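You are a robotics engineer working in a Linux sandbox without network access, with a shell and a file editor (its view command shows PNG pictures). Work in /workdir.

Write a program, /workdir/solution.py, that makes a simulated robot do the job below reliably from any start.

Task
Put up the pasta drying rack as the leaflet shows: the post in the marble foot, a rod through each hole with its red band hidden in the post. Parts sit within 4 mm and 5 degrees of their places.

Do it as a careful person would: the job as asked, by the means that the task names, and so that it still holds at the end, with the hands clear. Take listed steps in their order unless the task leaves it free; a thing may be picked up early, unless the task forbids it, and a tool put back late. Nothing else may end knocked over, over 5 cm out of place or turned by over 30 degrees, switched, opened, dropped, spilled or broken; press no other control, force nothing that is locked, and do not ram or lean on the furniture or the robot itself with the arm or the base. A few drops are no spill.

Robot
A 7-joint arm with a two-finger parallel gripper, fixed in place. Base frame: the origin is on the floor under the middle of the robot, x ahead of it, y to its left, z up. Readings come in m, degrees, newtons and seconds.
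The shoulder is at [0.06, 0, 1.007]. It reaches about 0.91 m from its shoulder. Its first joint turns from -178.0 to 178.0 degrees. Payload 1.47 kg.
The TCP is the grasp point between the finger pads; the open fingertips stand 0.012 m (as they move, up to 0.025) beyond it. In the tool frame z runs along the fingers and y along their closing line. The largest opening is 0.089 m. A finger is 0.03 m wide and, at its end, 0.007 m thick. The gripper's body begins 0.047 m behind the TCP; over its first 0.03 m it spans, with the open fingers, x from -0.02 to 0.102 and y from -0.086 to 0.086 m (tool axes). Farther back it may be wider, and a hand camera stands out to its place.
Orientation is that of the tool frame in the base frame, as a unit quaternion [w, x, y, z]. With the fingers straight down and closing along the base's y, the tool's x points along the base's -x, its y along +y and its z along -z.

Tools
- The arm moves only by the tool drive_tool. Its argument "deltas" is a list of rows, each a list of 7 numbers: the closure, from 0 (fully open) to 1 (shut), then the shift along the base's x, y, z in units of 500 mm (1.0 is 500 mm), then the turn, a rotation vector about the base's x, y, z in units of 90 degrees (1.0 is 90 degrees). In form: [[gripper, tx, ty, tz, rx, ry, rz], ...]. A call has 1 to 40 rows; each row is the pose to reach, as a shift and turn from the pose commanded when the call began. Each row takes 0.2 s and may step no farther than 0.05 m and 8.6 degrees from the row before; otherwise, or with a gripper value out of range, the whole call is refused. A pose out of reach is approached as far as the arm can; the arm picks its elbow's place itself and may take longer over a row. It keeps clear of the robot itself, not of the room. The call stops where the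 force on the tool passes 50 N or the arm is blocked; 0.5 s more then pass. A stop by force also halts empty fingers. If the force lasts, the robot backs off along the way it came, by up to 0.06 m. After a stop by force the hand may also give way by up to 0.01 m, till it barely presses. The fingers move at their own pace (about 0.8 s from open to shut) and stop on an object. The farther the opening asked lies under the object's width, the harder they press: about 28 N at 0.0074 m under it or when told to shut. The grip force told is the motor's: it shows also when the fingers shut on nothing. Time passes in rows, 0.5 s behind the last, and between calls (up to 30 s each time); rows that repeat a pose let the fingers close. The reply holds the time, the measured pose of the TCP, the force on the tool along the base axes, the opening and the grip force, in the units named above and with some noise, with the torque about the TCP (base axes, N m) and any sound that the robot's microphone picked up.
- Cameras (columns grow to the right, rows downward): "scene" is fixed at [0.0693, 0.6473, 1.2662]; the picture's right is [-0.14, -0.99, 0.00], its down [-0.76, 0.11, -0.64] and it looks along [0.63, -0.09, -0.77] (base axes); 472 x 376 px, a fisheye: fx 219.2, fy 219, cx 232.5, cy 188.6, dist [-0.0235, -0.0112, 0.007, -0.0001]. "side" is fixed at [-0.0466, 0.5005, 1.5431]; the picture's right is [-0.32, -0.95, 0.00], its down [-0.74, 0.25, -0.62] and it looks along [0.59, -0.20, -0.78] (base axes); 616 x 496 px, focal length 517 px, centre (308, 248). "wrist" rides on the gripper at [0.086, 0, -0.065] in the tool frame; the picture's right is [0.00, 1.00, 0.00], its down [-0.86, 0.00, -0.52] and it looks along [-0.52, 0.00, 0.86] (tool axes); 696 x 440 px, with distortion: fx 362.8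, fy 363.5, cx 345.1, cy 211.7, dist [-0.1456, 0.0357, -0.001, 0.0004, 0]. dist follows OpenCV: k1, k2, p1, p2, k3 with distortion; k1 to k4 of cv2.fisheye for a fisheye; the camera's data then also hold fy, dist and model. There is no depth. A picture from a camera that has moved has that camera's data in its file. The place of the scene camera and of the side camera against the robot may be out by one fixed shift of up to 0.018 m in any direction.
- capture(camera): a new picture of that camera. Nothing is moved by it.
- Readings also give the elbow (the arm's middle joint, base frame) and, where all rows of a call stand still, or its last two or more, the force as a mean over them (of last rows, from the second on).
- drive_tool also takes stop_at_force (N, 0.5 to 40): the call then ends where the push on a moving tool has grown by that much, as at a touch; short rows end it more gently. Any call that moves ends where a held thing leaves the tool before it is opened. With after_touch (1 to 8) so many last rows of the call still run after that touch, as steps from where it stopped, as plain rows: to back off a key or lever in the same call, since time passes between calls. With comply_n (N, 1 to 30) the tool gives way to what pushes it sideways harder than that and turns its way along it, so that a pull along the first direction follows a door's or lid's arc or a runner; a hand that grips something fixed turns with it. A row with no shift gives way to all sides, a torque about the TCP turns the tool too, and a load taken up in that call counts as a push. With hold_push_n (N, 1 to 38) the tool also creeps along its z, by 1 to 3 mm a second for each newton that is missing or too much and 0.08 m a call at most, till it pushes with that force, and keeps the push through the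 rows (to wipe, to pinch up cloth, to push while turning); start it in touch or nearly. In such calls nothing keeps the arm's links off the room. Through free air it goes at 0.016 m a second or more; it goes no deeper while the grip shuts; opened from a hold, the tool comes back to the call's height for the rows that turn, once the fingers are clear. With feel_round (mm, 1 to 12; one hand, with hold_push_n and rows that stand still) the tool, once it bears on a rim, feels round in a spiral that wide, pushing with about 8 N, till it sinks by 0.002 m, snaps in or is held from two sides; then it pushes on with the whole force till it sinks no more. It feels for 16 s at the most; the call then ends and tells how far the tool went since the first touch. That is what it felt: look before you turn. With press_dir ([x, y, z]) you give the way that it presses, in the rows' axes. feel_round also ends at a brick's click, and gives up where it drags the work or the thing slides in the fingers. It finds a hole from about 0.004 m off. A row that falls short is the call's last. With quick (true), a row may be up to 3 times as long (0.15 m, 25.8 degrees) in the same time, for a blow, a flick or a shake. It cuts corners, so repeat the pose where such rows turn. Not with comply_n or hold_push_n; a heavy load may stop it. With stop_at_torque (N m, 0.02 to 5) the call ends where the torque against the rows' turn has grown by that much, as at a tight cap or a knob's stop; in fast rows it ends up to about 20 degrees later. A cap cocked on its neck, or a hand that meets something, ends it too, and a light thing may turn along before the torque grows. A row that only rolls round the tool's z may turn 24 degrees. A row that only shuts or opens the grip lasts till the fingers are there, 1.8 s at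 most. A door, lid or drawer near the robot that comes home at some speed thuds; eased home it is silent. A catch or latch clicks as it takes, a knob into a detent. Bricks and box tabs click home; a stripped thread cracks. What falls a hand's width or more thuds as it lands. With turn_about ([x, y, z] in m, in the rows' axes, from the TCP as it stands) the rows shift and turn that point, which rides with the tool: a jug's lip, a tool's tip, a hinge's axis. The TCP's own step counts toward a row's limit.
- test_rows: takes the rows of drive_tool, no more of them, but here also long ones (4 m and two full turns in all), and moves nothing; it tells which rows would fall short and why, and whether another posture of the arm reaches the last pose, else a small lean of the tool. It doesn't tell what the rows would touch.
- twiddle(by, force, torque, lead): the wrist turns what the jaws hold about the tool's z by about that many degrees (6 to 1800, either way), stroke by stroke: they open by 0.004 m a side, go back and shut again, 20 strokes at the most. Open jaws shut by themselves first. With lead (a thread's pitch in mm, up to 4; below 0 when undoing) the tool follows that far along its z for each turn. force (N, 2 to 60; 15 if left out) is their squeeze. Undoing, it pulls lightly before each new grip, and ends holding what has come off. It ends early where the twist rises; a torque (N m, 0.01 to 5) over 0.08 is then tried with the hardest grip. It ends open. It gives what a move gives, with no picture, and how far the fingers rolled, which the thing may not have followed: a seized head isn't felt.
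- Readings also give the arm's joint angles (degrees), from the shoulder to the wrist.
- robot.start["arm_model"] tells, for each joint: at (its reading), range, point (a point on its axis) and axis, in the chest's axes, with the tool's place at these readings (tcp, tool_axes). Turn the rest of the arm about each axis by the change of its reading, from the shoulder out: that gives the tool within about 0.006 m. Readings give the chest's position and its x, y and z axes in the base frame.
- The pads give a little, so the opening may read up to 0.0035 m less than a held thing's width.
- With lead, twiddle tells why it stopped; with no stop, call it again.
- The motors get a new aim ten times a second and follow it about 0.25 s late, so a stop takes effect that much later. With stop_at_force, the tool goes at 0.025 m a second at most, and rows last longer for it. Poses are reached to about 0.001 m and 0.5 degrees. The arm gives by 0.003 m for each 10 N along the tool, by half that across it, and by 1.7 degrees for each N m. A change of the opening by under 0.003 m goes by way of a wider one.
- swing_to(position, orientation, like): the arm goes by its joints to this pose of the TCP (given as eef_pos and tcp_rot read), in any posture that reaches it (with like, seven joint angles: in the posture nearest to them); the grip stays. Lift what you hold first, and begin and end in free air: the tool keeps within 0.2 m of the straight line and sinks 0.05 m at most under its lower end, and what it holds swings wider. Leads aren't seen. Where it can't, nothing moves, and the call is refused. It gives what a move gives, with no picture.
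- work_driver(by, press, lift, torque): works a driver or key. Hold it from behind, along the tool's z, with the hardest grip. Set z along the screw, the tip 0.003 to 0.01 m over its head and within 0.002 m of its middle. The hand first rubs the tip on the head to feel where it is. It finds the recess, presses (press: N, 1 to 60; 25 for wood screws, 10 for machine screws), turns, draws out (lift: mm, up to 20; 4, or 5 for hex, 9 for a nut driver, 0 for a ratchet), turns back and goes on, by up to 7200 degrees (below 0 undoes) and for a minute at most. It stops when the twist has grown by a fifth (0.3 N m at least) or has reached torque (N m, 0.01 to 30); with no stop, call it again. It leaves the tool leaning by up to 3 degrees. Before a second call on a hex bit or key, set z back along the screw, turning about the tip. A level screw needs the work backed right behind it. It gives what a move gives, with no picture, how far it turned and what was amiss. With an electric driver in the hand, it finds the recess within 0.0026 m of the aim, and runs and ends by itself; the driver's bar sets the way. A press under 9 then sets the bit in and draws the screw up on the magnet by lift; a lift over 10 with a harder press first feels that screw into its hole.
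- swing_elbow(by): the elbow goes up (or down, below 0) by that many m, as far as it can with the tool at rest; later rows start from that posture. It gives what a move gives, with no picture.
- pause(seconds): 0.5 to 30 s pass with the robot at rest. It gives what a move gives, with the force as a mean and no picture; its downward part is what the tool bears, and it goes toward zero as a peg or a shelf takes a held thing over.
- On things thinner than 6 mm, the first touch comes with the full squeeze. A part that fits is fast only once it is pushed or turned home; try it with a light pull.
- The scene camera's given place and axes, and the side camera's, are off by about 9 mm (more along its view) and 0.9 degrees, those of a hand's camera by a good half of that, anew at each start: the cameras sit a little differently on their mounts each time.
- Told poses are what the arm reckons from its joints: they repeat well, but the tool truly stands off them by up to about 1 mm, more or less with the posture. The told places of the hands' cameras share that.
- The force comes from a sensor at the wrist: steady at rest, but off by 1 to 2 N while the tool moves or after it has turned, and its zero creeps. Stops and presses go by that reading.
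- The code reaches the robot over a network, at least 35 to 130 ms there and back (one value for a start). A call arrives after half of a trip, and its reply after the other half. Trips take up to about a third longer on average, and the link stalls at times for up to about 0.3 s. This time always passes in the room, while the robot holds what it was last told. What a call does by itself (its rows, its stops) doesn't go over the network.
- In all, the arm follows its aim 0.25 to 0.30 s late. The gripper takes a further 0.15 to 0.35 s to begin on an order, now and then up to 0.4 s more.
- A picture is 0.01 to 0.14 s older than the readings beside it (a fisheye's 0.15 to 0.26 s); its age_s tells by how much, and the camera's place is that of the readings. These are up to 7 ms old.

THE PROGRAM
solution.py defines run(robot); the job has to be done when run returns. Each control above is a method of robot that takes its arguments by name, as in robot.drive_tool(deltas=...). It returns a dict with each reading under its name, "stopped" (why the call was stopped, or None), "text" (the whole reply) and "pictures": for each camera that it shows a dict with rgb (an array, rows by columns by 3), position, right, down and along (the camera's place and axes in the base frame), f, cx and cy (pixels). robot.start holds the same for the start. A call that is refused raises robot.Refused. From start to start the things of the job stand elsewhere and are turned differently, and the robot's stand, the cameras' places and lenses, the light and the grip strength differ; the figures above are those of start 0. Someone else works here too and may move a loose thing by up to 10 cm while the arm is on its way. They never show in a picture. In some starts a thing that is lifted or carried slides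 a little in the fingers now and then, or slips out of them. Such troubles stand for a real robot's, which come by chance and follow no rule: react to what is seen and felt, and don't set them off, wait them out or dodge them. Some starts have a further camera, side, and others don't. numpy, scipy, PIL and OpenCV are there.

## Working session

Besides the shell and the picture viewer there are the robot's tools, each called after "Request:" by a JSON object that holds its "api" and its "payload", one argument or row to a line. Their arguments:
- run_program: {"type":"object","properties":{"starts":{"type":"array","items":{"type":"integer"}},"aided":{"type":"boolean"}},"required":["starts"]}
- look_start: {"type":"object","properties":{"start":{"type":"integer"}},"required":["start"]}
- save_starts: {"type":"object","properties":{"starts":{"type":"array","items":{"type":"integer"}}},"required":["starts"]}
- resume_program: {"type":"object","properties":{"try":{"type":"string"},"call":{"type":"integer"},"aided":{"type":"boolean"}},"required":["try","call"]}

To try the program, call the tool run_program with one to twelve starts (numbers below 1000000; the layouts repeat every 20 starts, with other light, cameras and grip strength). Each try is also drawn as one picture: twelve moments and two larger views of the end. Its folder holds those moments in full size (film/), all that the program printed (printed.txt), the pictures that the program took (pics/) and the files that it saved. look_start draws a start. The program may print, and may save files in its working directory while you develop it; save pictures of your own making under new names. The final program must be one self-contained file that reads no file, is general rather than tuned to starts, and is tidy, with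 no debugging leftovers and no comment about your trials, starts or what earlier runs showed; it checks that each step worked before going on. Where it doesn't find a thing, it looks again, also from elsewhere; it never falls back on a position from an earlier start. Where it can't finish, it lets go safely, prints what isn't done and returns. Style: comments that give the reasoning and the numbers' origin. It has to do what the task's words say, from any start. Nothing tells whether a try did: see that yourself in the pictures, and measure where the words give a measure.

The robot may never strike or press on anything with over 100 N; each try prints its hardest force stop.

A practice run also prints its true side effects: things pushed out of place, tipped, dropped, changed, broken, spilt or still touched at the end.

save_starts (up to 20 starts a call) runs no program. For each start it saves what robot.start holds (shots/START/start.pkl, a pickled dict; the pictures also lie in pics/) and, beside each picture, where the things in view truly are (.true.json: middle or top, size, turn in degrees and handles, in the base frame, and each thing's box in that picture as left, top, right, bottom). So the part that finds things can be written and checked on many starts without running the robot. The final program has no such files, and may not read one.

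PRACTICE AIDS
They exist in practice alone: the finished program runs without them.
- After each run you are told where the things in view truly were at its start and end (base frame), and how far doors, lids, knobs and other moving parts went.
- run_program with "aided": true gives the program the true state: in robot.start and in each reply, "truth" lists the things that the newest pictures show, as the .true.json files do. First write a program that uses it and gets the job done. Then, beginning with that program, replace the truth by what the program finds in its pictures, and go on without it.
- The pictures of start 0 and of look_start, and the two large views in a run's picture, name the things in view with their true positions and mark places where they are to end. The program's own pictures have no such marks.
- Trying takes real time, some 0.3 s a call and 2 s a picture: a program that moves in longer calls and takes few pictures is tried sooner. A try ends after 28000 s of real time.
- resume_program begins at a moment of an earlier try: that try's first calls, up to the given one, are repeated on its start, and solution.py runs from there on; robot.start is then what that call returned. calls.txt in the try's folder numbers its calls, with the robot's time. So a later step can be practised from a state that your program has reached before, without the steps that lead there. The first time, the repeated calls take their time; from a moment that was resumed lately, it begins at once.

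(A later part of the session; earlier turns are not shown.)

```bash
cd /workdir; cat dev/p1*.py dev/p2*.py
```

```text
from collections import namedtuple
from contextlib import suppress
from functools import partial
from itertools import product, starmap

import cv2
import numpy as np
from scipy import ndimage
from scipy.spatial.transform import Rotation

# ---------------------------------------------------------------- the kit
# Measures of the furniture and the parts, in m and degrees.
TABLE_Z = 0.740
FOOT_R, FOOT_TOP = 0.085, TABLE_Z + 0.032
MOUTH = (0.0082, 0.0152)        # half sides of the socket
TENON = (0.008, 0.015)          # half sides of the post's tenon
TENON_LEN = 0.024
POST_R, POST_LEN = 0.018, 0.258  # the round part, from the tenon's shoulder up
HOLE_MOUTH = (0.0069, 0.0077)   # half width and half height of a hole's bevelled mouth
HOLES = range(8)
HOLE_Z = 0.105 + 0.019 * np.array(HOLES)
HOLE_TURN = 22.5 * np.array(HOLES) - 90
ROD_R, ROD_HALF, BAND_HALF = 0.006, 0.130, 0.016
BEVEL = 0.002                   # on the rods' ends, the post's top and the foot's rim
REST_Z = TABLE_Z + 0.018        # axis of a rod on its rest

FULL_GAP = 0.089                # the gripper's largest opening

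X, Y, Z = np.eye(3)


# ---------------------------------------------------------------- geometry
def unit(v):
    return v / np.maximum(np.linalg.norm(v, axis=-1, keepdims=True), 1e-12)


def turn(degrees):
    """Rotation matrix of a rotation vector in degrees."""
    return Rotation.from_rotvec(degrees, degrees=True).as_matrix()


def turn_between(a, b):
    """Rotation vector (degrees, outer axes) that takes the axes a to b."""
    return Rotation.from_matrix(b @ a.T).as_rotvec(degrees=True)


def level(azimuth):
    return turn(Z * azimuth)[:, 0]


def azimuth_of(v):
    return float(np.degrees(np.arctan2(v[1], v[0])))


def wrap(degrees, period=360):
    return (degrees + period / 2) % period - period / 2


class Pose:
    """A frame: origin p and axes R (as columns). a * b chains, a(x) maps points."""

    def __init__(self, p=(0, 0, 0), R=np.eye(3)):
        self.p, self.R = np.array(p, float), np.array(R, float)

    def __mul__(self, other):
        return Pose(self(other.p), self.R @ other.R)

    def __call__(self, points):
        return np.asarray(points) @ self.R.T + self.p

    def inv(self):
        return Pose(-self.p @ self.R, self.R.T)

    def shifted(self, by):
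        return Pose(self.p + by, self.R)

    def nudged(self, step):
        """Moved in its own axes by three shifts (m) and three turns (rad)."""
        return self * Pose(step[:3], turn(np.degrees(step[3:])))

    def offset(self, other):
        """The step by which nudged() reaches the other pose."""
        d = self.inv() * other
        return np.r_[d.p, Rotation.from_matrix(d.R).as_rotvec()]


def lying(point, azimuth):
    """Frame of a lying rod or post: z along it, x up."""
    along = level(azimuth)
    return Pose(point, np.column_stack([Z, np.cross(along, Z), along]))


def hand_axes(heading, tilt):
    """Fingers down, then leaning by tilt toward the heading; the camera is behind."""
    return turn(Z * heading) @ turn(Y * (180 - tilt))


def way_through(poses, length, angle):
    """The straight way through the poses, in steps of at most that length and angle."""
    way = list(poses[:1])
    for a, b in zip(poses, poses[1:]):
        shift, spin = b.p - a.p, turn_between(a.R, b.R)
        count = int(max(np.linalg.norm(shift) / length, np.linalg.norm(spin) / angle)) + 1
        way += [Pose(a.p + f * shift, turn(f * spin) @ a.R)
                for f in np.linspace(0, 1, count + 1)[1:]]
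    return way


def to_segment(points, a, b):
    """Distances of points from the segment a-b."""
    d = b - a
    share = np.sum((points - a) * d, -1, keepdims=True) / np.sum(d * d, -1, keepdims=True)
    return np.linalg.norm(points - a - np.clip(share, 0, 1) * d, axis=-1)


# ---------------------------------------------------------------- pictures
# An edge is sought in the channel that falls across it, going outward.
RED, GREEN, WOOD = range(3)


def tip_depth(gap):
    """How far the fingertips stand beyond the TCP: an arc from shut to open."""
    return 0.0245 - 0.013 * (gap / FULL_GAP) ** 2


def finger_blocks(gap):
    """Corners (tool frame) of three blocks round one finger: tip, shank and knuckle."""
    y, z = gap / 2, tip_depth(gap)
    return [np.array([(x, y + dy, z - dz) for x in (-0.015, 0.015) for dy in ys for dz in zs])
            for ys, zs in (((0, 0.008), (0, 0.045)), ((0, 0.013), (0.013, 0.045)),
                           ((0.002, 0.021), (0.036, 0.055)))]


def sample(image, pixels):
    """Values of an image at a 2-D array of pixels; 0 outside it."""
    return cv2.remap(np.float32(image), np.float32(pixels), None, cv2.INTER_LINEAR)


class View:
    """A picture of the hand's camera, taken with the arm at rest."""

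    def __init__(self, picture, stance, gap, mount):
        self.stance, self.gap, self.mount = stance, gap, mount
        # What calibrating leaves unexplained, such as the rounding of the readings.
        self.jitter = Unknown(np.r_[[0.00025] * 3, np.radians([0.06] * 3)])
        self.focal = np.array([picture["f"], picture.get("fy", picture["f"])])
        self.centre = np.array([picture["cx"], picture["cy"]])
        self.dist = np.r_[picture.get("dist", []), np.zeros(5)][:5]
        self.rgb = cv2.GaussianBlur(np.float32(picture["rgb"]), (0, 0), 0.7)
        # Logarithms make edges alike in any light; the 4 quiets the grain in the dark.
        red, green, blue = np.moveaxis(np.log(self.rgb + 4), -1, 0)
        self.channels = np.dstack([red, green, 2 * (red - blue)])

    @property
    def camera(self):
        return self.stance.tool * self.mount.pose.nudged(self.jitter.off)

    def pixels(self, q):
        """Pixels of points in the camera's frame; far outside for those not ahead."""
        k1, k2, p1, p2, k3 = self.dist
        depth = np.maximum(q[..., 2], 0.4 * np.hypot(q[..., 0], q[..., 1]) + 1e-6)
        x, y = q[..., 0] / depth, q[..., 1] / depth
        r2 = x * x + y * y
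        k = 1 + r2 * (k1 + r2 * (k2 + r2 * k3))
        bent = np.stack([x * k + 2 * p1 * x * y + p2 * (r2 + 2 * x * x),
                         y * k + 2 * p2 * x * y + p1 * (r2 + 2 * y * y)], -1)
        return bent * self.focal + self.centre

    def project(self, points):
        return self.pixels(self.camera.inv()(points))

    def clear(self):
        """Mask of the pixels that the fingers don't cover."""
        mask = np.ones(self.rgb.shape[:2], np.float32)
        for side in (-1, 1):
            for block in finger_blocks(self.gap):
                corners = self.project(self.stance.tool(block * [1, side, 1]))
                cv2.fillConvexPoly(mask, cv2.convexHull(np.int32(corners)), 0)
        return mask


# ---------------------------------------------------------------- outlines
# An outline is a table of the edge points that show from an eye, in the part's own
# frame. Columns: the point, the edge's direction, the outward direction, the channel.
def edge_rows(points, along, outward, channel):
    rows = np.empty((len(points), 10))
    rows[:, :3], rows[:, 3:6], rows[:, 6:9], rows[:, 9] = points, along, outward, channel
    return rows


def spokes(degrees):
    a = np.radians(degrees)
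    return np.column_stack([np.cos(a), np.sin(a), 0 * a])


def flanks(eye, radius, heights):
    """The two lines along which the eye grazes a wooden cylinder round z."""
    half = np.degrees(np.arccos(min(1, radius / np.hypot(*eye[:2]))))
    return np.vstack([edge_rows(radius * n + np.outer(heights, Z), Z, n, WOOD)
                      for n in spokes(azimuth_of(eye) + np.array([-half, half]))])


def ring(eye, radius, height, outward, channel):
    """The middle of the half circle round z that faces the eye."""
    n = spokes(azimuth_of(eye) + np.linspace(-40, 40, 7))
    return edge_rows(radius * n + height * Z, np.cross(Z, n), outward * Z, channel)


def end_outline(eye, radius, height):
    """Which rim bounds a bevelled end depends on how steeply the eye looks along it."""
    out = np.sign(height)
    steep = (eye[2] - height) * out / np.hypot(*eye[:2])
    if abs(steep) < 1:
        radius -= BEVEL
    else:
        height -= out * BEVEL
    return ring(-np.sign(steep) * eye, radius, height, out, WOOD)


def rod_outline(eye):
    bare = np.linspace(BAND_HALF + 0.005, ROD_HALF - 0.006, 12)
    return np.vstack([flanks(eye, ROD_R, np.r_[-bare, bare]),
                      *(ring(eye, ROD_R, s * BAND_HALF, -s, GREEN) for s in (-1, 1)),
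                      *(end_outline(eye, ROD_R, s * ROD_HALF) for s in (-1, 1))])


def rim_outline(eye):
    """The foot's far rim, which stands against the table."""
    n = spokes(np.arange(0, 360, 6))
    n = n[n @ eye < FOOT_R - 0.005]
    return edge_rows(FOOT_R * n - BEVEL * Z, np.cross(Z, n), n, GREEN)


def foot_outline(eye):
    rows = [rim_outline(eye)]
    for out, along, a, b in ((X, Y, *MOUTH), (Y, X, *MOUTH[::-1])):
        line = np.outer(np.linspace(-0.8, 0.8, int(b / 0.001)) * b, along)
        rows += [edge_rows(s * a * out + line, along, -s * out, GREEN) for s in (-1, 1)]
    return np.vstack(rows)


def hole_outline(eye, k):
    """Rim of hole k on the side that faces the eye, where it isn't seen too flat."""
    axis = level(HOLE_TURN[k])
    axis = axis * np.sign(axis @ eye)
    spoke = spokes(np.arange(0, 360, 20))[:, :2] * HOLE_MOUTH
    across = spoke @ [np.cross(Z, axis), Z]
    points = across + HOLE_Z[k] * Z + np.outer(np.sqrt(POST_R ** 2 - spoke[:, 0] ** 2), axis)
    normal = unit(points * [1, 1, 0])
    along = unit(np.cross(normal, across))
    rows = edge_rows(points, along, np.cross(normal, along), WOOD)
    return rows[np.sum(normal * unit(eye - points), 1) > 0.4]


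def tenon_outline(eye):
    """Edges of the tenon's lower half between a face that shows and one that doesn't."""
    sides = [(X, TENON[0]), (Y, TENON[1]), (-X, TENON[0]), (-Y, TENON[1])]
    rows = [np.zeros((0, 10))]
    for (n, a), (m, b) in zip(sides, sides[1:] + sides[:1]):
        if (eye @ n > a) != (eye @ m > b):
            line = np.outer(np.linspace(-0.9, -0.55, 4) * TENON_LEN, Z)
            rows.append(edge_rows(a * n + b * m + line, Z, n + m, WOOD))
        if (eye @ n > a) != (eye[2] < -TENON_LEN):
            line = np.outer(np.linspace(-0.85, 0.85, int(b / 0.0015)) * b, m)
            rows.append(edge_rows(a * n - TENON_LEN * Z + line, m, n - Z, WOOD))
    return np.vstack(rows)


# The fifth hole shows from one side only, so the other seven serve as marks.
MARK_HOLES = [0, 1, 2, 3, 5, 6, 7]


def shaft_outline(eye):
    """The post without its tenon, as it stands in the foot."""
    rows = flanks(eye, POST_R, np.linspace(0.006, POST_LEN - 0.006, 50))
    for z, angle in zip(HOLE_Z, HOLE_TURN):     # a hole notches the flank
        aside = rows[:, :3] @ level(angle + 90)
        rows = rows[np.hypot(aside, rows[:, 2] - z) > 0.009]
    return np.vstack([rows, end_outline(eye, POST_R, POST_LEN),
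                      *(hole_outline(eye, k) for k in MARK_HOLES)])


def post_outline(eye):
    return np.vstack([shaft_outline(eye), tenon_outline(eye)])


# ---------------------------------------------------------------- fitting
# A shape: its outline, and the cylinder round z (from, to, radius) that it fills.
Shape = namedtuple("Shape", "outline low high radius")
ROD = Shape(rod_outline, -ROD_HALF, ROD_HALF, ROD_R)
POST = Shape(post_outline, -TENON_LEN, POST_LEN, POST_R)
FOOT = Shape(foot_outline, TABLE_Z - FOOT_TOP, 0, FOOT_R)
SHAFT = POST._replace(outline=shaft_outline, low=0)
RIM = FOOT._replace(outline=rim_outline)


class Unknown:
    """Numbers to be fitted: off from what was expected, by about slack at most."""

    def __init__(self, slack):
        self.slack, self.off = np.array(slack), np.zeros(len(slack))

    def correct(self, step):
        self.off = self.off + step


class Part(Unknown):
    """A part and where it is believed to be."""

    def __init__(self, shape, pose, slack=(0.01,) * 6):
        self.shape = shape
        self.expect(pose, slack)

    def expect(self, pose, slack):
        """slack: how far the pose may be off, along (mm) and about (degrees) its axes."""
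        super().__init__(np.r_[np.array(slack[:3]) / 1000, np.radians(slack[3:])])
        self.pose = self.prior = pose
        self.seen = self.agree = 0
        return self

    def correct(self, step):
        super().correct(step)
        self.pose = self.prior.nudged(self.off)

    @property
    def share(self):
        """Of the outline in view, the share that has an edge where the pose puts it.
        A handful of points proves nothing, so they count as 20 at least."""
        return self.agree / max(self.seen, 20)

    def distance(self, points):
        """How far points are outside the part."""
        x, y, z = np.moveaxis(self.pose.inv()(points), -1, 0)
        aside = np.hypot(x, y) - self.shape.radius
        beyond = np.maximum(self.shape.low - z, z - self.shape.high)
        return np.where(np.minimum(aside, beyond) > 0, np.hypot(aside, beyond),
                        np.maximum(aside, beyond))

    def hides(self, eye, points):
        """Which points this rod or post covers, or nearly so, as seen from the eye."""
        eye, points = self.pose.inv()(eye), self.pose.inv()(points)
        sight = points - eye
        share = -(sight[:, :2] @ eye[:2]) / np.sum(sight[:, :2] ** 2, 1)
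        nearest = eye + np.clip(share, 0, 1)[:, None] * sight
        return to_segment(nearest, self.shape.low * Z,
                          self.shape.high * Z) < self.shape.radius + 0.002


def match_edges(view, clear, part, reach, others):
    """Seek each outline point's edge within reach pixels. Gives the number of points
    in view, the distances to the edges found, and those distances' derivatives by the
    part's pose and by the camera's."""
    to_camera = view.camera.inv() * part.pose
    rows = part.shape.outline(to_camera.inv().p)
    q = to_camera(rows[:, :3])
    at = view.pixels(q)
    slope = np.stack([view.pixels(q + 1e-5 * e) - at for e in np.eye(3)], -1) / 1e-5
    along, outward = (np.einsum("nij,nj->ni", slope, rows[:, c:c + 3] @ to_camera.R.T)
                      for c in (3, 6))
    normal = unit(along)[:, ::-1] * [1, -1]
    normal *= np.sign(np.sum(normal * outward, 1))[:, None]
    steps = np.arange(-reach - 2.5, reach + 2.6, 0.5)
    line = at[:, None] + steps[:, None] * normal[:, None]
    free = ndimage.minimum_filter1d(sample(clear, line), 7, axis=1) > 0.99
    in_view = free[:, len(steps) // 2].copy()
    for other in others:
        if other is not part:
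            in_view &= ~other.hides(view.camera.p, part.pose(rows[:, :3]))
    index = np.arange(len(rows))
    falls = -np.gradient(sample(view.channels, line), 0.5, axis=1)
    # Wood is yellower than marble and walls, and brighter than all else.
    falls[..., WOOD] = np.maximum(falls[..., WOOD], falls[..., RED])
    fall = falls[index, :, np.int32(rows[:, 9])] * free
    # The nearer of two like edges wins. The channel picks the edge; the change of
    # plain colour, which is linear in how much of a pixel is covered, places it.
    score = fall * np.exp(-0.5 * (steps / reach) ** 2) * (np.abs(steps) <= reach)
    peak = np.clip(score.argmax(1), 4, len(steps) - 5)
    change = np.linalg.norm(np.gradient(sample(view.rgb, line), axis=1), axis=2)
    window = peak[:, None] + np.arange(-4, 5)
    weight = change[index[:, None], window]
    weight = np.maximum(weight - 0.5 * weight.max(1, keepdims=True), 0) + 1e-9
    distance = np.sum(weight * steps[window], 1) / weight.sum(1)
    found = in_view & (fall[index, peak] > 0.05)    # 5 % a pixel stands out of the grain
    by_q = np.einsum("ni,nij->nj", normal, slope)
    by_point = by_q @ to_camera.R
    by_part = np.hstack([by_point, np.cross(rows[:, :3], by_point)])
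    by_camera = -np.hstack([by_q, np.cross(q, by_q)])
    return in_view.sum(), distance[found], by_part[found], by_camera[found]


def fit(views, parts, reach, others=(), calibrate=False):
    """Move the parts till their outlines lie on the pictures' edges: Gauss-Newton with a
    shrinking search. others may hide them. To calibrate, the camera's mount and the
    joints' zeros are fitted too."""
    unknowns = list(parts)
    if calibrate:
        unknowns += [views[0].mount, views[0].stance.zeros, *(view.jitter for view in views)]
    stiffness = np.concatenate([u.slack ** -2.0 for u in unknowns])
    columns = dict(zip(unknowns, np.split(np.arange(len(stiffness)),
                                          np.cumsum([len(u.slack) for u in unknowns]))))
    clear = [view.clear() for view in views]
    for span in np.round(2 * np.r_[reach, np.geomspace(reach, 2, 6), 2, 2]) / 2:
        normal = np.diag(stiffness)
        pull = -stiffness * np.concatenate([u.off for u in unknowns])
        for part in parts:
            part.seen = part.agree = 0
            for view, mask in zip(views, clear):
                seen, miss, by_part, by_camera = match_edges(view, mask, part, span, others)
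                terms = {part: by_part}
                if calibrate:
                    terms[view.mount] = terms[view.jitter] = by_camera
                    terms[view.stance.zeros] = by_camera @ view.stance.twists(view.camera).T
                at = np.concatenate([columns[u] for u in terms])
                slopes = np.hstack(list(terms.values()))
                weighted = slopes.T / (1 + (miss / (0.5 * span)) ** 2) ** 2
                normal[np.ix_(at, at)] += weighted @ slopes
                pull[at] += weighted @ miss
                part.seen += seen
                part.agree += np.sum(np.abs(miss) < 1.2)
        steps = np.linalg.solve(normal, pull)
        for u in unknowns:
            u.correct(steps[columns[u]])
    trace_fit(views, parts)  #DEV


def nearness(views, clear, part, others):
    """A rough mark for a guess: points with an edge near count for it, others against."""
    matches = [match_edges(view, mask, part, 8, others) for view, mask in zip(views, clear)]
    return sum(np.sum(1 / (1 + (miss / 4) ** 2)) - 0.4 * seen for seen, miss, _, _ in matches)


def refit(views, part, guesses, slack, others=()):
    """Fit a part from its believed pose and from the likeliest guesses; keep the best.
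    A fit that stays near the believed pose has a head start, so that one stray edge
    doesn't carry it off, and what a view can't tell stays as it was."""
    others = [other for other in others if other is not part]
    clear = [view.clear() for view in views]
    rivals = sorted((Part(part.shape, pose, slack) for pose in guesses),
                    key=lambda rival: -nearness(views, clear, rival, others))[:6]
    rivals.insert(0, Part(part.shape, part.pose, slack))
    fit(views, rivals, 10, others)
    fit(views, [part.expect(part.pose, slack)], 4, others)
    best = max(part, *rivals,
               key=lambda p: 2 * p.agree - p.seen + 5 * (p is part) + 4 * (p is rivals[0]))
    part.pose, part.seen, part.agree = best.pose, best.seen, best.agree
    trace_fit(views, [part])  #DEV
```

```bash
cd /workdir; cat dev/p3*.py dev/p4*.py
```

```text
# ---------------------------------------------------------------- finding
class Plan:
    """A view redrawn from above, as if all in it lay at one height."""

    def __init__(self, view, height, cell):
        camera = view.camera
        ahead = camera.R[:, 2] / -camera.R[2, 2]
        span = np.arange(-0.6, 0.6, cell)
        self.view, self.cell = view, cell
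        self.points = (camera.p + (camera.p[2] - height) * ahead
                       + span[:, None, None] * X + span[None, :, None] * Y)
        pixels = view.project(self.points)
        self.valid = sample(view.clear(), pixels) > 0.99
        red, green, wood = np.moveaxis(sample(view.channels, pixels), -1, 0)
        # The least yellow third of a picture is grey (table, walls, marble), so its
        # tint is the camera's cast.
        grey = self.valid & (wood <= np.percentile(wood[self.valid], 35))
        self.bright, self.red, self.wood = (
            np.where(self.valid, c - np.median(c[grey]), 0) for c in (green, red - green, wood))

    def beside(self, image, by):
        """The image as it reads at a shift (m) from each cell."""
        return np.roll(image, -np.int32(np.round(by[:2] / self.cell)), (0, 1))

    def read(self, image, points):
        return sample(image, ((points - self.points[0, 0]) / self.cell)[..., 1::-1])

    def hides(self, eye, points):
        """Which points at the plan's height have wood in front of them."""
        return self.read(ndimage.maximum_filter(self.wood, 3), points[None])[0] > 0.55

    def best(self, score):
        return self.points[np.unravel_index(np.argmax(score), score.shape)]


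def grid(along, a, across, b):
    """The 2-D array of shifts a[i] * along + b[j] * across."""
    return np.reshape(a, (-1, 1, 1)) * along + np.reshape(b, (1, -1, 1)) * across


def find_foot(view):
    """The foot is the grey disc that is brighter than what lies round it. Its shape is
    FOOT where the empty socket shows, else RIM."""
    plan = Plan(view, FOOT_TOP, 0.003)
    grey = np.float32(plan.wood < 0.45)
    # Where wood is in the way, a wider blur fills in from round about.
    light, weight = (cv2.GaussianBlur(c, (0, 0), 1.5) + 0.05 * cv2.GaussianBlur(c, (0, 0), 5)
                     for c in (grey * plan.bright, grey))
    pale = light / (weight + 1e-3)
    steps = [plan.beside(pale, 0.074 * n) - plan.beside(pale, 0.104 * n)
             for n in spokes(np.arange(0, 360, 15))]
    score = np.sort(steps, 0)[3:12].mean(0)
    for _ in range(3):
        centre = plan.best(score)
        rim = Part(RIM, Pose(centre), (20, 20, 6, 0.01, 0.01, 0.01))
        fit([view], [rim], 12, [plan])
        if rim.share > 0.7 and abs(rim.pose.p[2] - FOOT_TOP) < 0.025:
            return find_socket(view, rim) or rim
        score[np.linalg.norm(plan.points - centre, axis=-1) < 0.05] = -1
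    return None


def find_socket(view, rim):
    """The foot, turned so that its socket covers the darkest patch in its middle."""
    inside = grid(X, np.linspace(-1, 1, 9) * MOUTH[0], Y, np.linspace(-1, 1, 17) * MOUTH[1])
    turned = [rim.pose * Pose(R=turn(Z * a)) for a in range(0, 180, 3)]
    darkest = min(turned, key=lambda pose: sample(view.rgb, view.project(pose(inside))).sum())
    foot = Part(FOOT, darkest, (5, 5, 5, 0.01, 0.01, 10))
    fit([view], [foot], 4)
    return foot if foot.seen > 50 and foot.share > 0.8 else None


def find_leaflet(view, foot, outward):
    """The frame of the leaflet's lower edge, x toward its back: the longest step from
    dark to bright beyond the foot."""
    plan = Plan(view, TABLE_Z, 0.003)
    ranges = np.arange(0.11, 0.4, 0.003)
    found = []
    for heading in outward + np.arange(-60, 61, 2):
        lines = grid(level(heading), ranges, level(heading + 90), np.linspace(-0.2, 0.2, 60))
        rise = np.diff(plan.read(plan.bright, foot.pose.p + lines).mean(1))
        found.append((rise.max(), heading, ranges[rise.argmax()]))
    rise, heading, distance = max(found)
    edge = foot.pose.p + distance * level(heading)
    return Pose([*edge[:2], TABLE_Z], turn(Z * heading)) if rise > 0.1 else None


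def find_rods(view):
    """Loose rods: a red patch with a strip of wood running through it."""
    plan = Plan(view, REST_Z, 0.002)
    count, _, stats, centres = cv2.connectedComponentsWithStats(np.uint8(plan.red > 0.65))
    wood = np.clip(plan.wood, 0, 0.8) * (plan.red < 0.45)
    rods = []
    for n in range(1, count):
        if not 25 < stats[n, cv2.CC_STAT_AREA] < 300:     # a band covers 96 cells
            continue
        centre = plan.points[0, 0] + plan.cell * np.r_[centres[n][::-1], 0]
        headings = np.arange(0, 180, 1.0)
        lines = centre + spokes(headings)[:, None] * np.linspace(-0.125, 0.125, 80)[:, None]
        cover = plan.read(wood, lines).mean(1)
        if cover.max() < 0.3:
            continue
        heading = headings[ndimage.gaussian_filter1d(cover, 1.5, mode="wrap").argmax()]
        rod = Part(ROD, lying(centre, heading), (6, 10, 10, 5, 2, 0.01))
        fit([view], [rod], 6)
        if rod.seen > 40 and rod.share > 0.65:
            rods.append(rod)
    return rods


def find_post(view):
    """The lying post: on the table or, had it fallen, across the rods or the foot."""
    heights = TABLE_Z + POST_R + np.array([0, 0.015, 0.03])
    return next(filter(None, (find_post_at(view, height) for height in heights)), None)


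def find_post_at(view, height):
    """A wooden strip of the post's width and length, with little wood on both sides.
    The dark holes then tell which end is its top, and how it is rolled."""
    plan = Plan(view, height, 0.003)
    wood = np.float32((plan.wood > 0.55) & (plan.red < 0.45))
    span = plan.cell * np.arange(-50, 51)
    found = []
    for heading in range(0, 180, 2):
        along, across = (np.abs(grid(X, span, Y, span) @ level(heading + a)) for a in (0, 90))
        strip = (along < 0.141) & (across < 0.016)
        verge = (along < 0.150) & (across < 0.028) & ((across > 0.020) | (along > 0.143))
        score = cv2.filter2D(wood, -1, strip / strip.sum() - 0.5 * verge / verge.sum())
        found.append((score.max(), heading, plan.best(score)))
    score, heading, centre = max(found, key=lambda f: f[0])
    if score < 0.65:
        return None
    rim = POST_R * spokes(HOLE_TURN[MARK_HOLES])
    guesses = []
    for way in (heading, heading + 180):
        for shift in np.arange(-0.012, 0.013, 0.003) - (POST_LEN - TENON_LEN) / 2:
            for roll in range(-90, 90, 6):
                pose = lying(centre, way) * Pose(shift * Z, turn(Z * roll))
                facing = rim @ unit(pose.inv()(view.camera.p) * [1, 1, 0]) / POST_R
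                marks = (rim * np.sign(facing)[:, None])[:, None] + np.multiply.outer(
                    np.column_stack([HOLE_Z[MARK_HOLES], [0.08] * 7]), Z)
                hole, plain = sample(view.channels[..., RED], view.project(pose(marks))).T
                guesses.append((np.clip(plain - hole, 0, 1) @ facing ** 2, pose))
    posts = [Part(POST, pose, (4, 10, 10, 5, 2, 10))
             for _, pose in sorted(guesses, key=lambda g: -g[0])[:8]]
    fit([view], posts, 6)
    post = max(posts, key=lambda p: p.share)
    return post if post.seen > 80 and post.share > 0.7 else None


# ---------------------------------------------------------------- the arm
class Setback(Exception):
    """A step didn't work out; the job takes stock and tries again."""


class OutOfReach(Setback):
    """The arm found no way to a pose, and hasn't met anything."""


class Chain:
    """The arm's kinematics, for many postures (rows of joint angles) at once."""

    def __init__(self, start):
        model = start["arm_model"]
        chest = Pose(start["chest position"], np.transpose(start["chest axes"]))
        self.at = np.array(model["at"])
        self.low, self.high = np.transpose(model["range"])
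        self.points, self.axes = chest(model["point"]), unit(model["axis"] @ chest.R.T)
        self.tool = chest * Pose(
            model["tcp"], Rotation.from_matrix(np.transpose(model["tool_axes"])).as_matrix())
        self.shoulder = self.points[0]

    def place(self, q):
        """The tool's positions and axes, and each joint's point and axis."""
        R, p = np.tile(np.eye(3), (len(q), 1, 1)), np.zeros((len(q), 3))
        points, axes = np.empty((2, len(q), 7, 3))
        for j, (point, axis) in enumerate(zip(self.points, self.axes)):
            points[:, j], axes[:, j] = p + R @ point, R @ axis
            R = R @ turn(np.outer(q[:, j] - self.at[j], axis))
            p = points[:, j] - R @ point
        return p + R @ self.tool.p, R @ self.tool.R, points, axes

    @staticmethod
    def slopes(p, points, axes):
        """How the tool shifts and turns with each joint; a radian counts as 0.3 m."""
        return np.concatenate([np.cross(axes, p[:, None] - points), 0.3 * axes], 2)

    def solve(self, pose, q, rounds):
        """Postures near q that reach the pose (damped least squares), and which do."""
        for _ in range(rounds):
            p, R, points, axes = self.place(q)
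            spin = Rotation.from_matrix(pose.R @ R.transpose(0, 2, 1)).as_rotvec()
            miss = np.hstack([pose.p - p, 0.3 * spin])
            J = self.slopes(p, points, axes)
            step = J @ np.linalg.solve(J.transpose(0, 2, 1) @ J + 1e-4 * np.eye(6),
                                       miss[..., None])
            step = np.degrees(step[..., 0])
            step /= np.maximum(1, np.abs(step).max(1, keepdims=True) / 25)
            q = np.clip(q + step, self.low, self.high)
        return q, np.linalg.norm(miss, axis=1) < 1e-3


class Stance(namedtuple("Stance", "told points axes zeros")):
    """The arm at one moment: the tool's pose as told, and each joint's point and axis.
    zeros.off is how far the joints truly stand from their readings (rad)."""

    def twists(self, frame):
        """How a frame on the tool shifts and turns, in its own axes, with each joint."""
        axes = self.axes @ frame.R
        return np.hstack([np.cross(frame.inv()(self.points), axes), axes])

    @property
    def error(self):
        """Takes a told pose of the tool to the true one."""
        return Pose().nudged(self.zeros.off @ self.twists(Pose()))

    @property
    def tool(self):
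        return self.error * self.told


def hand_balls(gap):
    """Balls (x, y, z, radius; tool frame) that fill the hand: measured on pictures of it."""
    y, z = gap / 2, tip_depth(gap)
    half = [(x, y + 0.0035, z - dz, 0.0045) for x in (-0.011, 0, 0.011) for dz in (0.0045, 0.013)]
    half += [(x, y + 0.006, z - 0.026, 0.008) for x in (-0.009, 0.009)]
    half += [(0, y + 0.010, z - 0.046, 0.016), (0, y + 0.030, z - 0.066, 0.020),
             (0, 0.028, -0.068, 0.028), (0, 0.018, -0.105, 0.037), (0, 0.012, -0.140, 0.042)]
    middle = [(0, 0, -0.068, 0.026), (-0.042, 0, -0.102, 0.026), (0.091, 0, -0.079, 0.023),
              (0.060, 0, -0.105, 0.015), (0, 0, -0.185, 0.052), (0, 0, -0.245, 0.058)]
    return np.vstack([half, np.multiply(half, [1, -1, 1, 1]), middle])


def laden_balls(shape, held):
    """The same, with a rod or the post in the fingers."""
    _, low, high, radius = shape
    axis = held(np.outer(np.linspace(low + radius / 2, high - radius / 2, 14), Z))
    return np.vstack([hand_balls(2 * radius), np.column_stack([axis, [radius] * len(axis)])])


def hand_room(poses, gap, parts):
    """How near the hand comes to any of the parts on its way through the poses."""
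    balls = hand_balls(gap)
    centres = np.array([pose(balls[:, :3]) for pose in way_through(poses, 0.005, 2)])
    return min(((part.distance(centres) - balls[:, 3]).min() for part in parts), default=1)


class Room:
    """What the arm has to keep off: the table, the parts and the leaflet."""

    def __init__(self):
        self.parts, self.leaflet = [], None
        self.floor = TABLE_Z + 0.22     # till the table has been seen, keep well over it

    def distance(self, points):
        gaps = [points[..., 2] - self.floor] + [part.distance(points) for part in self.parts]
        if self.leaflet:
            # Its face leans back by 28 degrees, up to 0.265 m over the table.
            back, _, up = np.moveaxis(self.leaflet.inv()(points), -1, 0)
            gaps.append(np.maximum(0.47 * up - 0.88 * back, up - 0.265))
        return np.min(gaps, 0)


class Arm:
    """The robot: its readings, straight moves, checked swings and pictures."""

    def __init__(self, robot, room):
        self.robot, self.room = robot, room
        self.chain = Chain(robot.start)
        self.dice = np.random.default_rng(0)
        self.whim = 0                   # how far chance sways the choice among options
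        self.load = self.held = None    # the part in the fingers, and its pose in the tool
        # The first joint's zero only turns the whole room, the last one's the mount.
        self.zeros = Unknown(np.radians([0.01, 0.2, 0.2, 0.2, 0.2, 0.2, 0.01]))
        self.read(robot.start)
        self.order = self.stance.told   # the pose last commanded
        self.opening = FULL_GAP         # and the opening
        told = robot.start["pictures"]["wrist"]
        axes = np.column_stack([told[k] for k in ("right", "down", "along")])
        camera = Pose(told["position"], Rotation.from_matrix(axes).as_matrix())
        self.mount = Part(None, self.pose.inv() * camera, (5, 5, 8, 0.8, 0.8, 0.8))

    @property
    def pose(self):
        return self.stance.tool

    @property
    def aim(self):
        return self.stance.error * self.order

    @property
    def closure(self):
        return float(np.clip(1 - self.opening / FULL_GAP, 0, 1))

    def read(self, reply):
        """Take in a reply; says whether the call was stopped."""
        w, x, y, z = reply["tcp_rot"]
        told = Pose(reply["eef_pos"], Rotation.from_quat([x, y, z, w]).as_matrix())
        self.joints, self.gap = np.array(reply["joint angles"]), reply["finger_gap"]
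        _, _, points, axes = self.chain.place(self.joints[None])
        self.stance = Stance(told, points[0], axes[0], self.zeros)
        self.force = np.array(reply.get("mean force", reply["wrist_force"]))  #DEV
        self.moment = np.array(reply["moment"])  #DEV
        if reply["stopped"]:
            self.order = told
        if self.load:
            self.load.pose = self.pose * self.held
            if self.gap < self.load.shape.radius:
                self.load = None
                raise Setback("the part has left the fingers")
        return bool(reply["stopped"])

    def bearing(self, point):
        return azimuth_of(point - self.chain.shoulder)

    def rest(self):
        self.read(self.robot.pause(seconds=0.5))

    def look(self):
        self.rest()     # the arm settles for half a second, and a picture is a little old
        picture = self.robot.capture(camera="wrist")["pictures"]["wrist"]
        gap = max(self.gap, 2 * self.load.shape.radius if self.load else 0)
        return View(picture, self.stance, gap, self.mount)

    def grip(self, gap):
        if gap != self.opening:
            self.opening = gap
            self.read(self.robot.drive_tool(deltas=[[self.closure, 0, 0, 0, 0, 0, 0]] * 2))

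    def slide(self, *poses, limit=None, step=0.02):
        """Go straight through the poses; says whether the tool got there without the
        push on it growing by limit (N)."""
        way = way_through([self.order, *(self.stance.error.inv() * p for p in poses)], step, 5)
        guard = {"stop_at_force": limit} if limit else {}
        for first in range(1, len(way), 40):
            rows = [[self.closure, *((pose.p - self.order.p) / 0.5).tolist(),
                     *(turn_between(self.order.R, pose.R) / 90).tolist()]
                    for pose in way[first:first + 40]]
            self.order = way[first + len(rows) - 1]
            if self.read(self.robot.drive_tool(deltas=rows, **guard)):
                return False
        return True

    def move(self, *poses, **how):
        """A straight move on which nothing is to be met."""
        if not self.slide(*poses, **how) or np.linalg.norm(self.pose.p - self.aim.p) > 0.006:
            raise Setback("a move fell short")

    def balls(self):
        """The hand as it is now, with its load."""
        return laden_balls(self.load.shape, self.held) if self.load else hand_balls(self.gap)

    def clearance(self, q, balls):
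        """For each posture: the room left round the hand, and round the arm's links."""
        p, R, points, axes = self.chain.place(q)
        hand, radii = p[:, None] + balls[:, :3] @ R.transpose(0, 2, 1), balls[:, 3]
        elbow, wrist = points[:, 3:4], points[:, 5:6]
        forearm = wrist - np.array([0, 0.09, 0.18, 0.27])[:, None] * axes[:, 4:5]
        links = np.concatenate([forearm, elbow], 1)
        # The links are about 0.065 m in radius, as is the column under the shoulder.
        top = self.chain.shoulder
        own = np.minimum(to_segment(hand, top - Z, top), to_segment(hand, top, elbow))
        own = np.minimum(own, to_segment(hand, forearm[:, 2:3], elbow))
        own = np.minimum((own - radii).min(1), to_segment(wrist[:, 0], top - Z, top) - 0.08)
        return ((self.room.distance(hand) - radii).min(1),
                np.minimum(self.room.distance(links).min(1), own) - 0.065)

    def postures(self, poses, balls):
        """Postures at the first pose from which the tool can go straight on through the
        others, as (strain, joint angles), the easiest first."""
        chain = self.chain
        seeds = self.dice.uniform([-70, -40, -80, 60, -170, -60, -170],
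                                  [70, 60, 80, 150, 170, 120, 170], (250, 7))
        seeds[:, 0] += self.bearing(poses[0].p)
        seeds[:150, 4] /= 3
        q, reached = chain.solve(poses[0], np.vstack([seeds, self.joints]), 30)
        q = first = q[reached]
        if not len(q):
            return []
        strain = np.zeros(len(q))
        for pose in way_through(poses, 0.04, 10):
            q, reached = chain.solve(pose, q, 6)
            spare = np.minimum(q - chain.low, chain.high - q)
            room = self.clearance(q, balls)[1]
            p, _, points, axes = chain.place(q)
            agility = np.linalg.svd(chain.slopes(p, points, axes), compute_uv=False)[:, -1]
            # Wanted: joints 25 degrees off their ends, 0.05 m round the links, and no
            # singular posture near, as swings from there are refused. Further, an elbow
            # that isn't swung out and a wrist that isn't turned over.
            wants = np.column_stack([spare / 25, room / 0.05, agility / 0.05])
            here = (3 * np.sum(np.maximum(1 - wants, 0) ** 2, 1) + axes[:, 3, 2] ** 2
                    + (q[:, 4] / 120) ** 2 + 2 * (q[:, 5] < 0))
            fine = reached & (room > 0.01) & (spare.min(1) > 4)
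            strain = np.maximum(strain, np.where(fine, here, np.inf))
        strain += np.abs(first - self.joints).max(1) / 600
        return [(strain[n], first[n]) for n in np.argsort(strain) if strain[n] < np.inf]

    def least_cost(self, options, balls):
        """Cost plus strain of the best of travel()'s options; infinite if none will do."""
        return min((cost + strain for cost, poses in options.values()
                    for strain, _ in self.postures(poses, balls)), default=np.inf)

    def swings_clear(self, starts, ends, need):
        """Which of these swings by the joints leave the room that need(postures) asks.
        Where the tool strays or sinks more than swing_to allows, the robot would choose a
        way of its own, so those are out too."""
        q = np.linspace(starts, ends, 40, axis=1).reshape(-1, 7)
        roomy = np.minimum(*self.clearance(q, self.balls())) > need(q)
        p = self.chain.place(q)[0].reshape(-1, 40, 3)
        strays = to_segment(p, p[:, :1], p[:, -1:] + 1e-6).max(1) > 0.18
        sinks = p[:, :, 2].min(1) < np.minimum(p[:, 0, 2], p[:, -1, 2]) - 0.04
        return roomy.reshape(-1, 40).all(1) & ~strays & ~sinks

    def stopovers(self, goal, count=120):
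        """Postures by which a detour may go: each joint some way to the goal, and the tool
        over the direct swing. It stays within 0.07 m of that, as the walls are unknown."""
        chain, dice = self.chain, self.dice
        share = np.clip(dice.uniform(-0.5, 1.5, (count, 1)), 0, 1)
        p = chain.place(self.joints + share * (goal - self.joints))[0]
        p += np.c_[dice.uniform(-0.07, 0.07, (count, 2)), 0.35 * dice.random(count) ** 2]
        shares = np.clip(share + dice.normal(0, 0.25, (count, 7)), 0, 1)
        q = self.joints + shares * (goal - self.joints) + dice.normal(0, 8, (count, 7))
        q, _ = chain.solve(Pose(p, chain.place(q)[1]), q, 10)
        return np.clip(q, chain.low + 8, chain.high - 8)

    def route(self, goal, margin):
        """Postures to swing through, ending with the goal, that leave this margin (less
        near a tight end); None if no such way is found."""
        ends = np.array([self.joints, goal])
        room = np.minimum(*self.clearance(ends, self.balls()))

        def need(q):
            away = np.abs(q[:, None] - ends).max(2)
            return np.minimum((room - 0.004 + 0.0004 * away).min(1), margin)

        def length(stops):
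            return np.linalg.norm(np.diff([self.joints, *stops, goal], axis=0), axis=1).sum()

        if self.swings_clear(ends[:1], ends[1:], need)[0]:
            return [goal]
        stops = self.stopovers(goal)
        out, on = (self.swings_clear(stops, end, need) for end in ends)
        if np.any(out & on):
            return [min(stops[out & on], key=lambda stop: length([stop])), goal]
        pairs = np.array(sorted(product(stops[out], stops[on]), key=length)[:200])
        if len(pairs):
            pairs = pairs[self.swings_clear(pairs[:, 0], pairs[:, 1], need)]
        return [*pairs[0], goal] if len(pairs) else None

    def swing(self, goal):
        """The robot leaves the direct swing if that tips a load by over 20 degrees on the
        way. In pieces of 70 degrees it doesn't."""
        pieces = int(np.linalg.norm(goal - self.joints) / 70) + 1 if self.load else 1
        way = np.linspace(self.joints, goal, pieces + 1)[1:]
        for q, p, R, points, axes in zip(way, *self.chain.place(way)):
            order = Stance(None, points, axes, self.zeros).error.inv() * Pose(p, R)
            x, y, z, w = Rotation.from_matrix(order.R).as_quat().tolist()
            reply = self.robot.swing_to(position=order.p.tolist(), orientation=[w, x, y, z],
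                                        like=q.tolist())
            self.order = order
            if self.read(reply):
                raise Setback("a swing was stopped")

    def travel(self, options):
        """options: for each name, a cost and the poses that are to follow one another.
        Swing to the first pose of the best and return its name; None if there is no way."""
        ranked, tried = [], []
        for name, (cost, poses) in options.items():
            cost += self.whim * self.dice.random()
            ranked += [(cost + strain, name, q) for strain, q in self.postures(poses, self.balls())]
        for strain, name, goal in sorted(ranked, key=lambda entry: entry[0]):
            if len(tried) == 8:
                break
            if any(np.abs(goal - other).max() < 25 for other in tried):
                continue
            tried.append(goal)
            # The wider margin allows for a rod that swings round in the fingers.
            way = self.route(goal, 0.04) or self.route(goal, 0.02)
            trace("travel", name, round(strain, 2), np.int32(goal), way and len(way))  #DEV
            if way is None:
                continue
            try:
                for q in way:
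                    self.swing(q)
                return name
            except self.robot.Refused:
                continue
        return None
```

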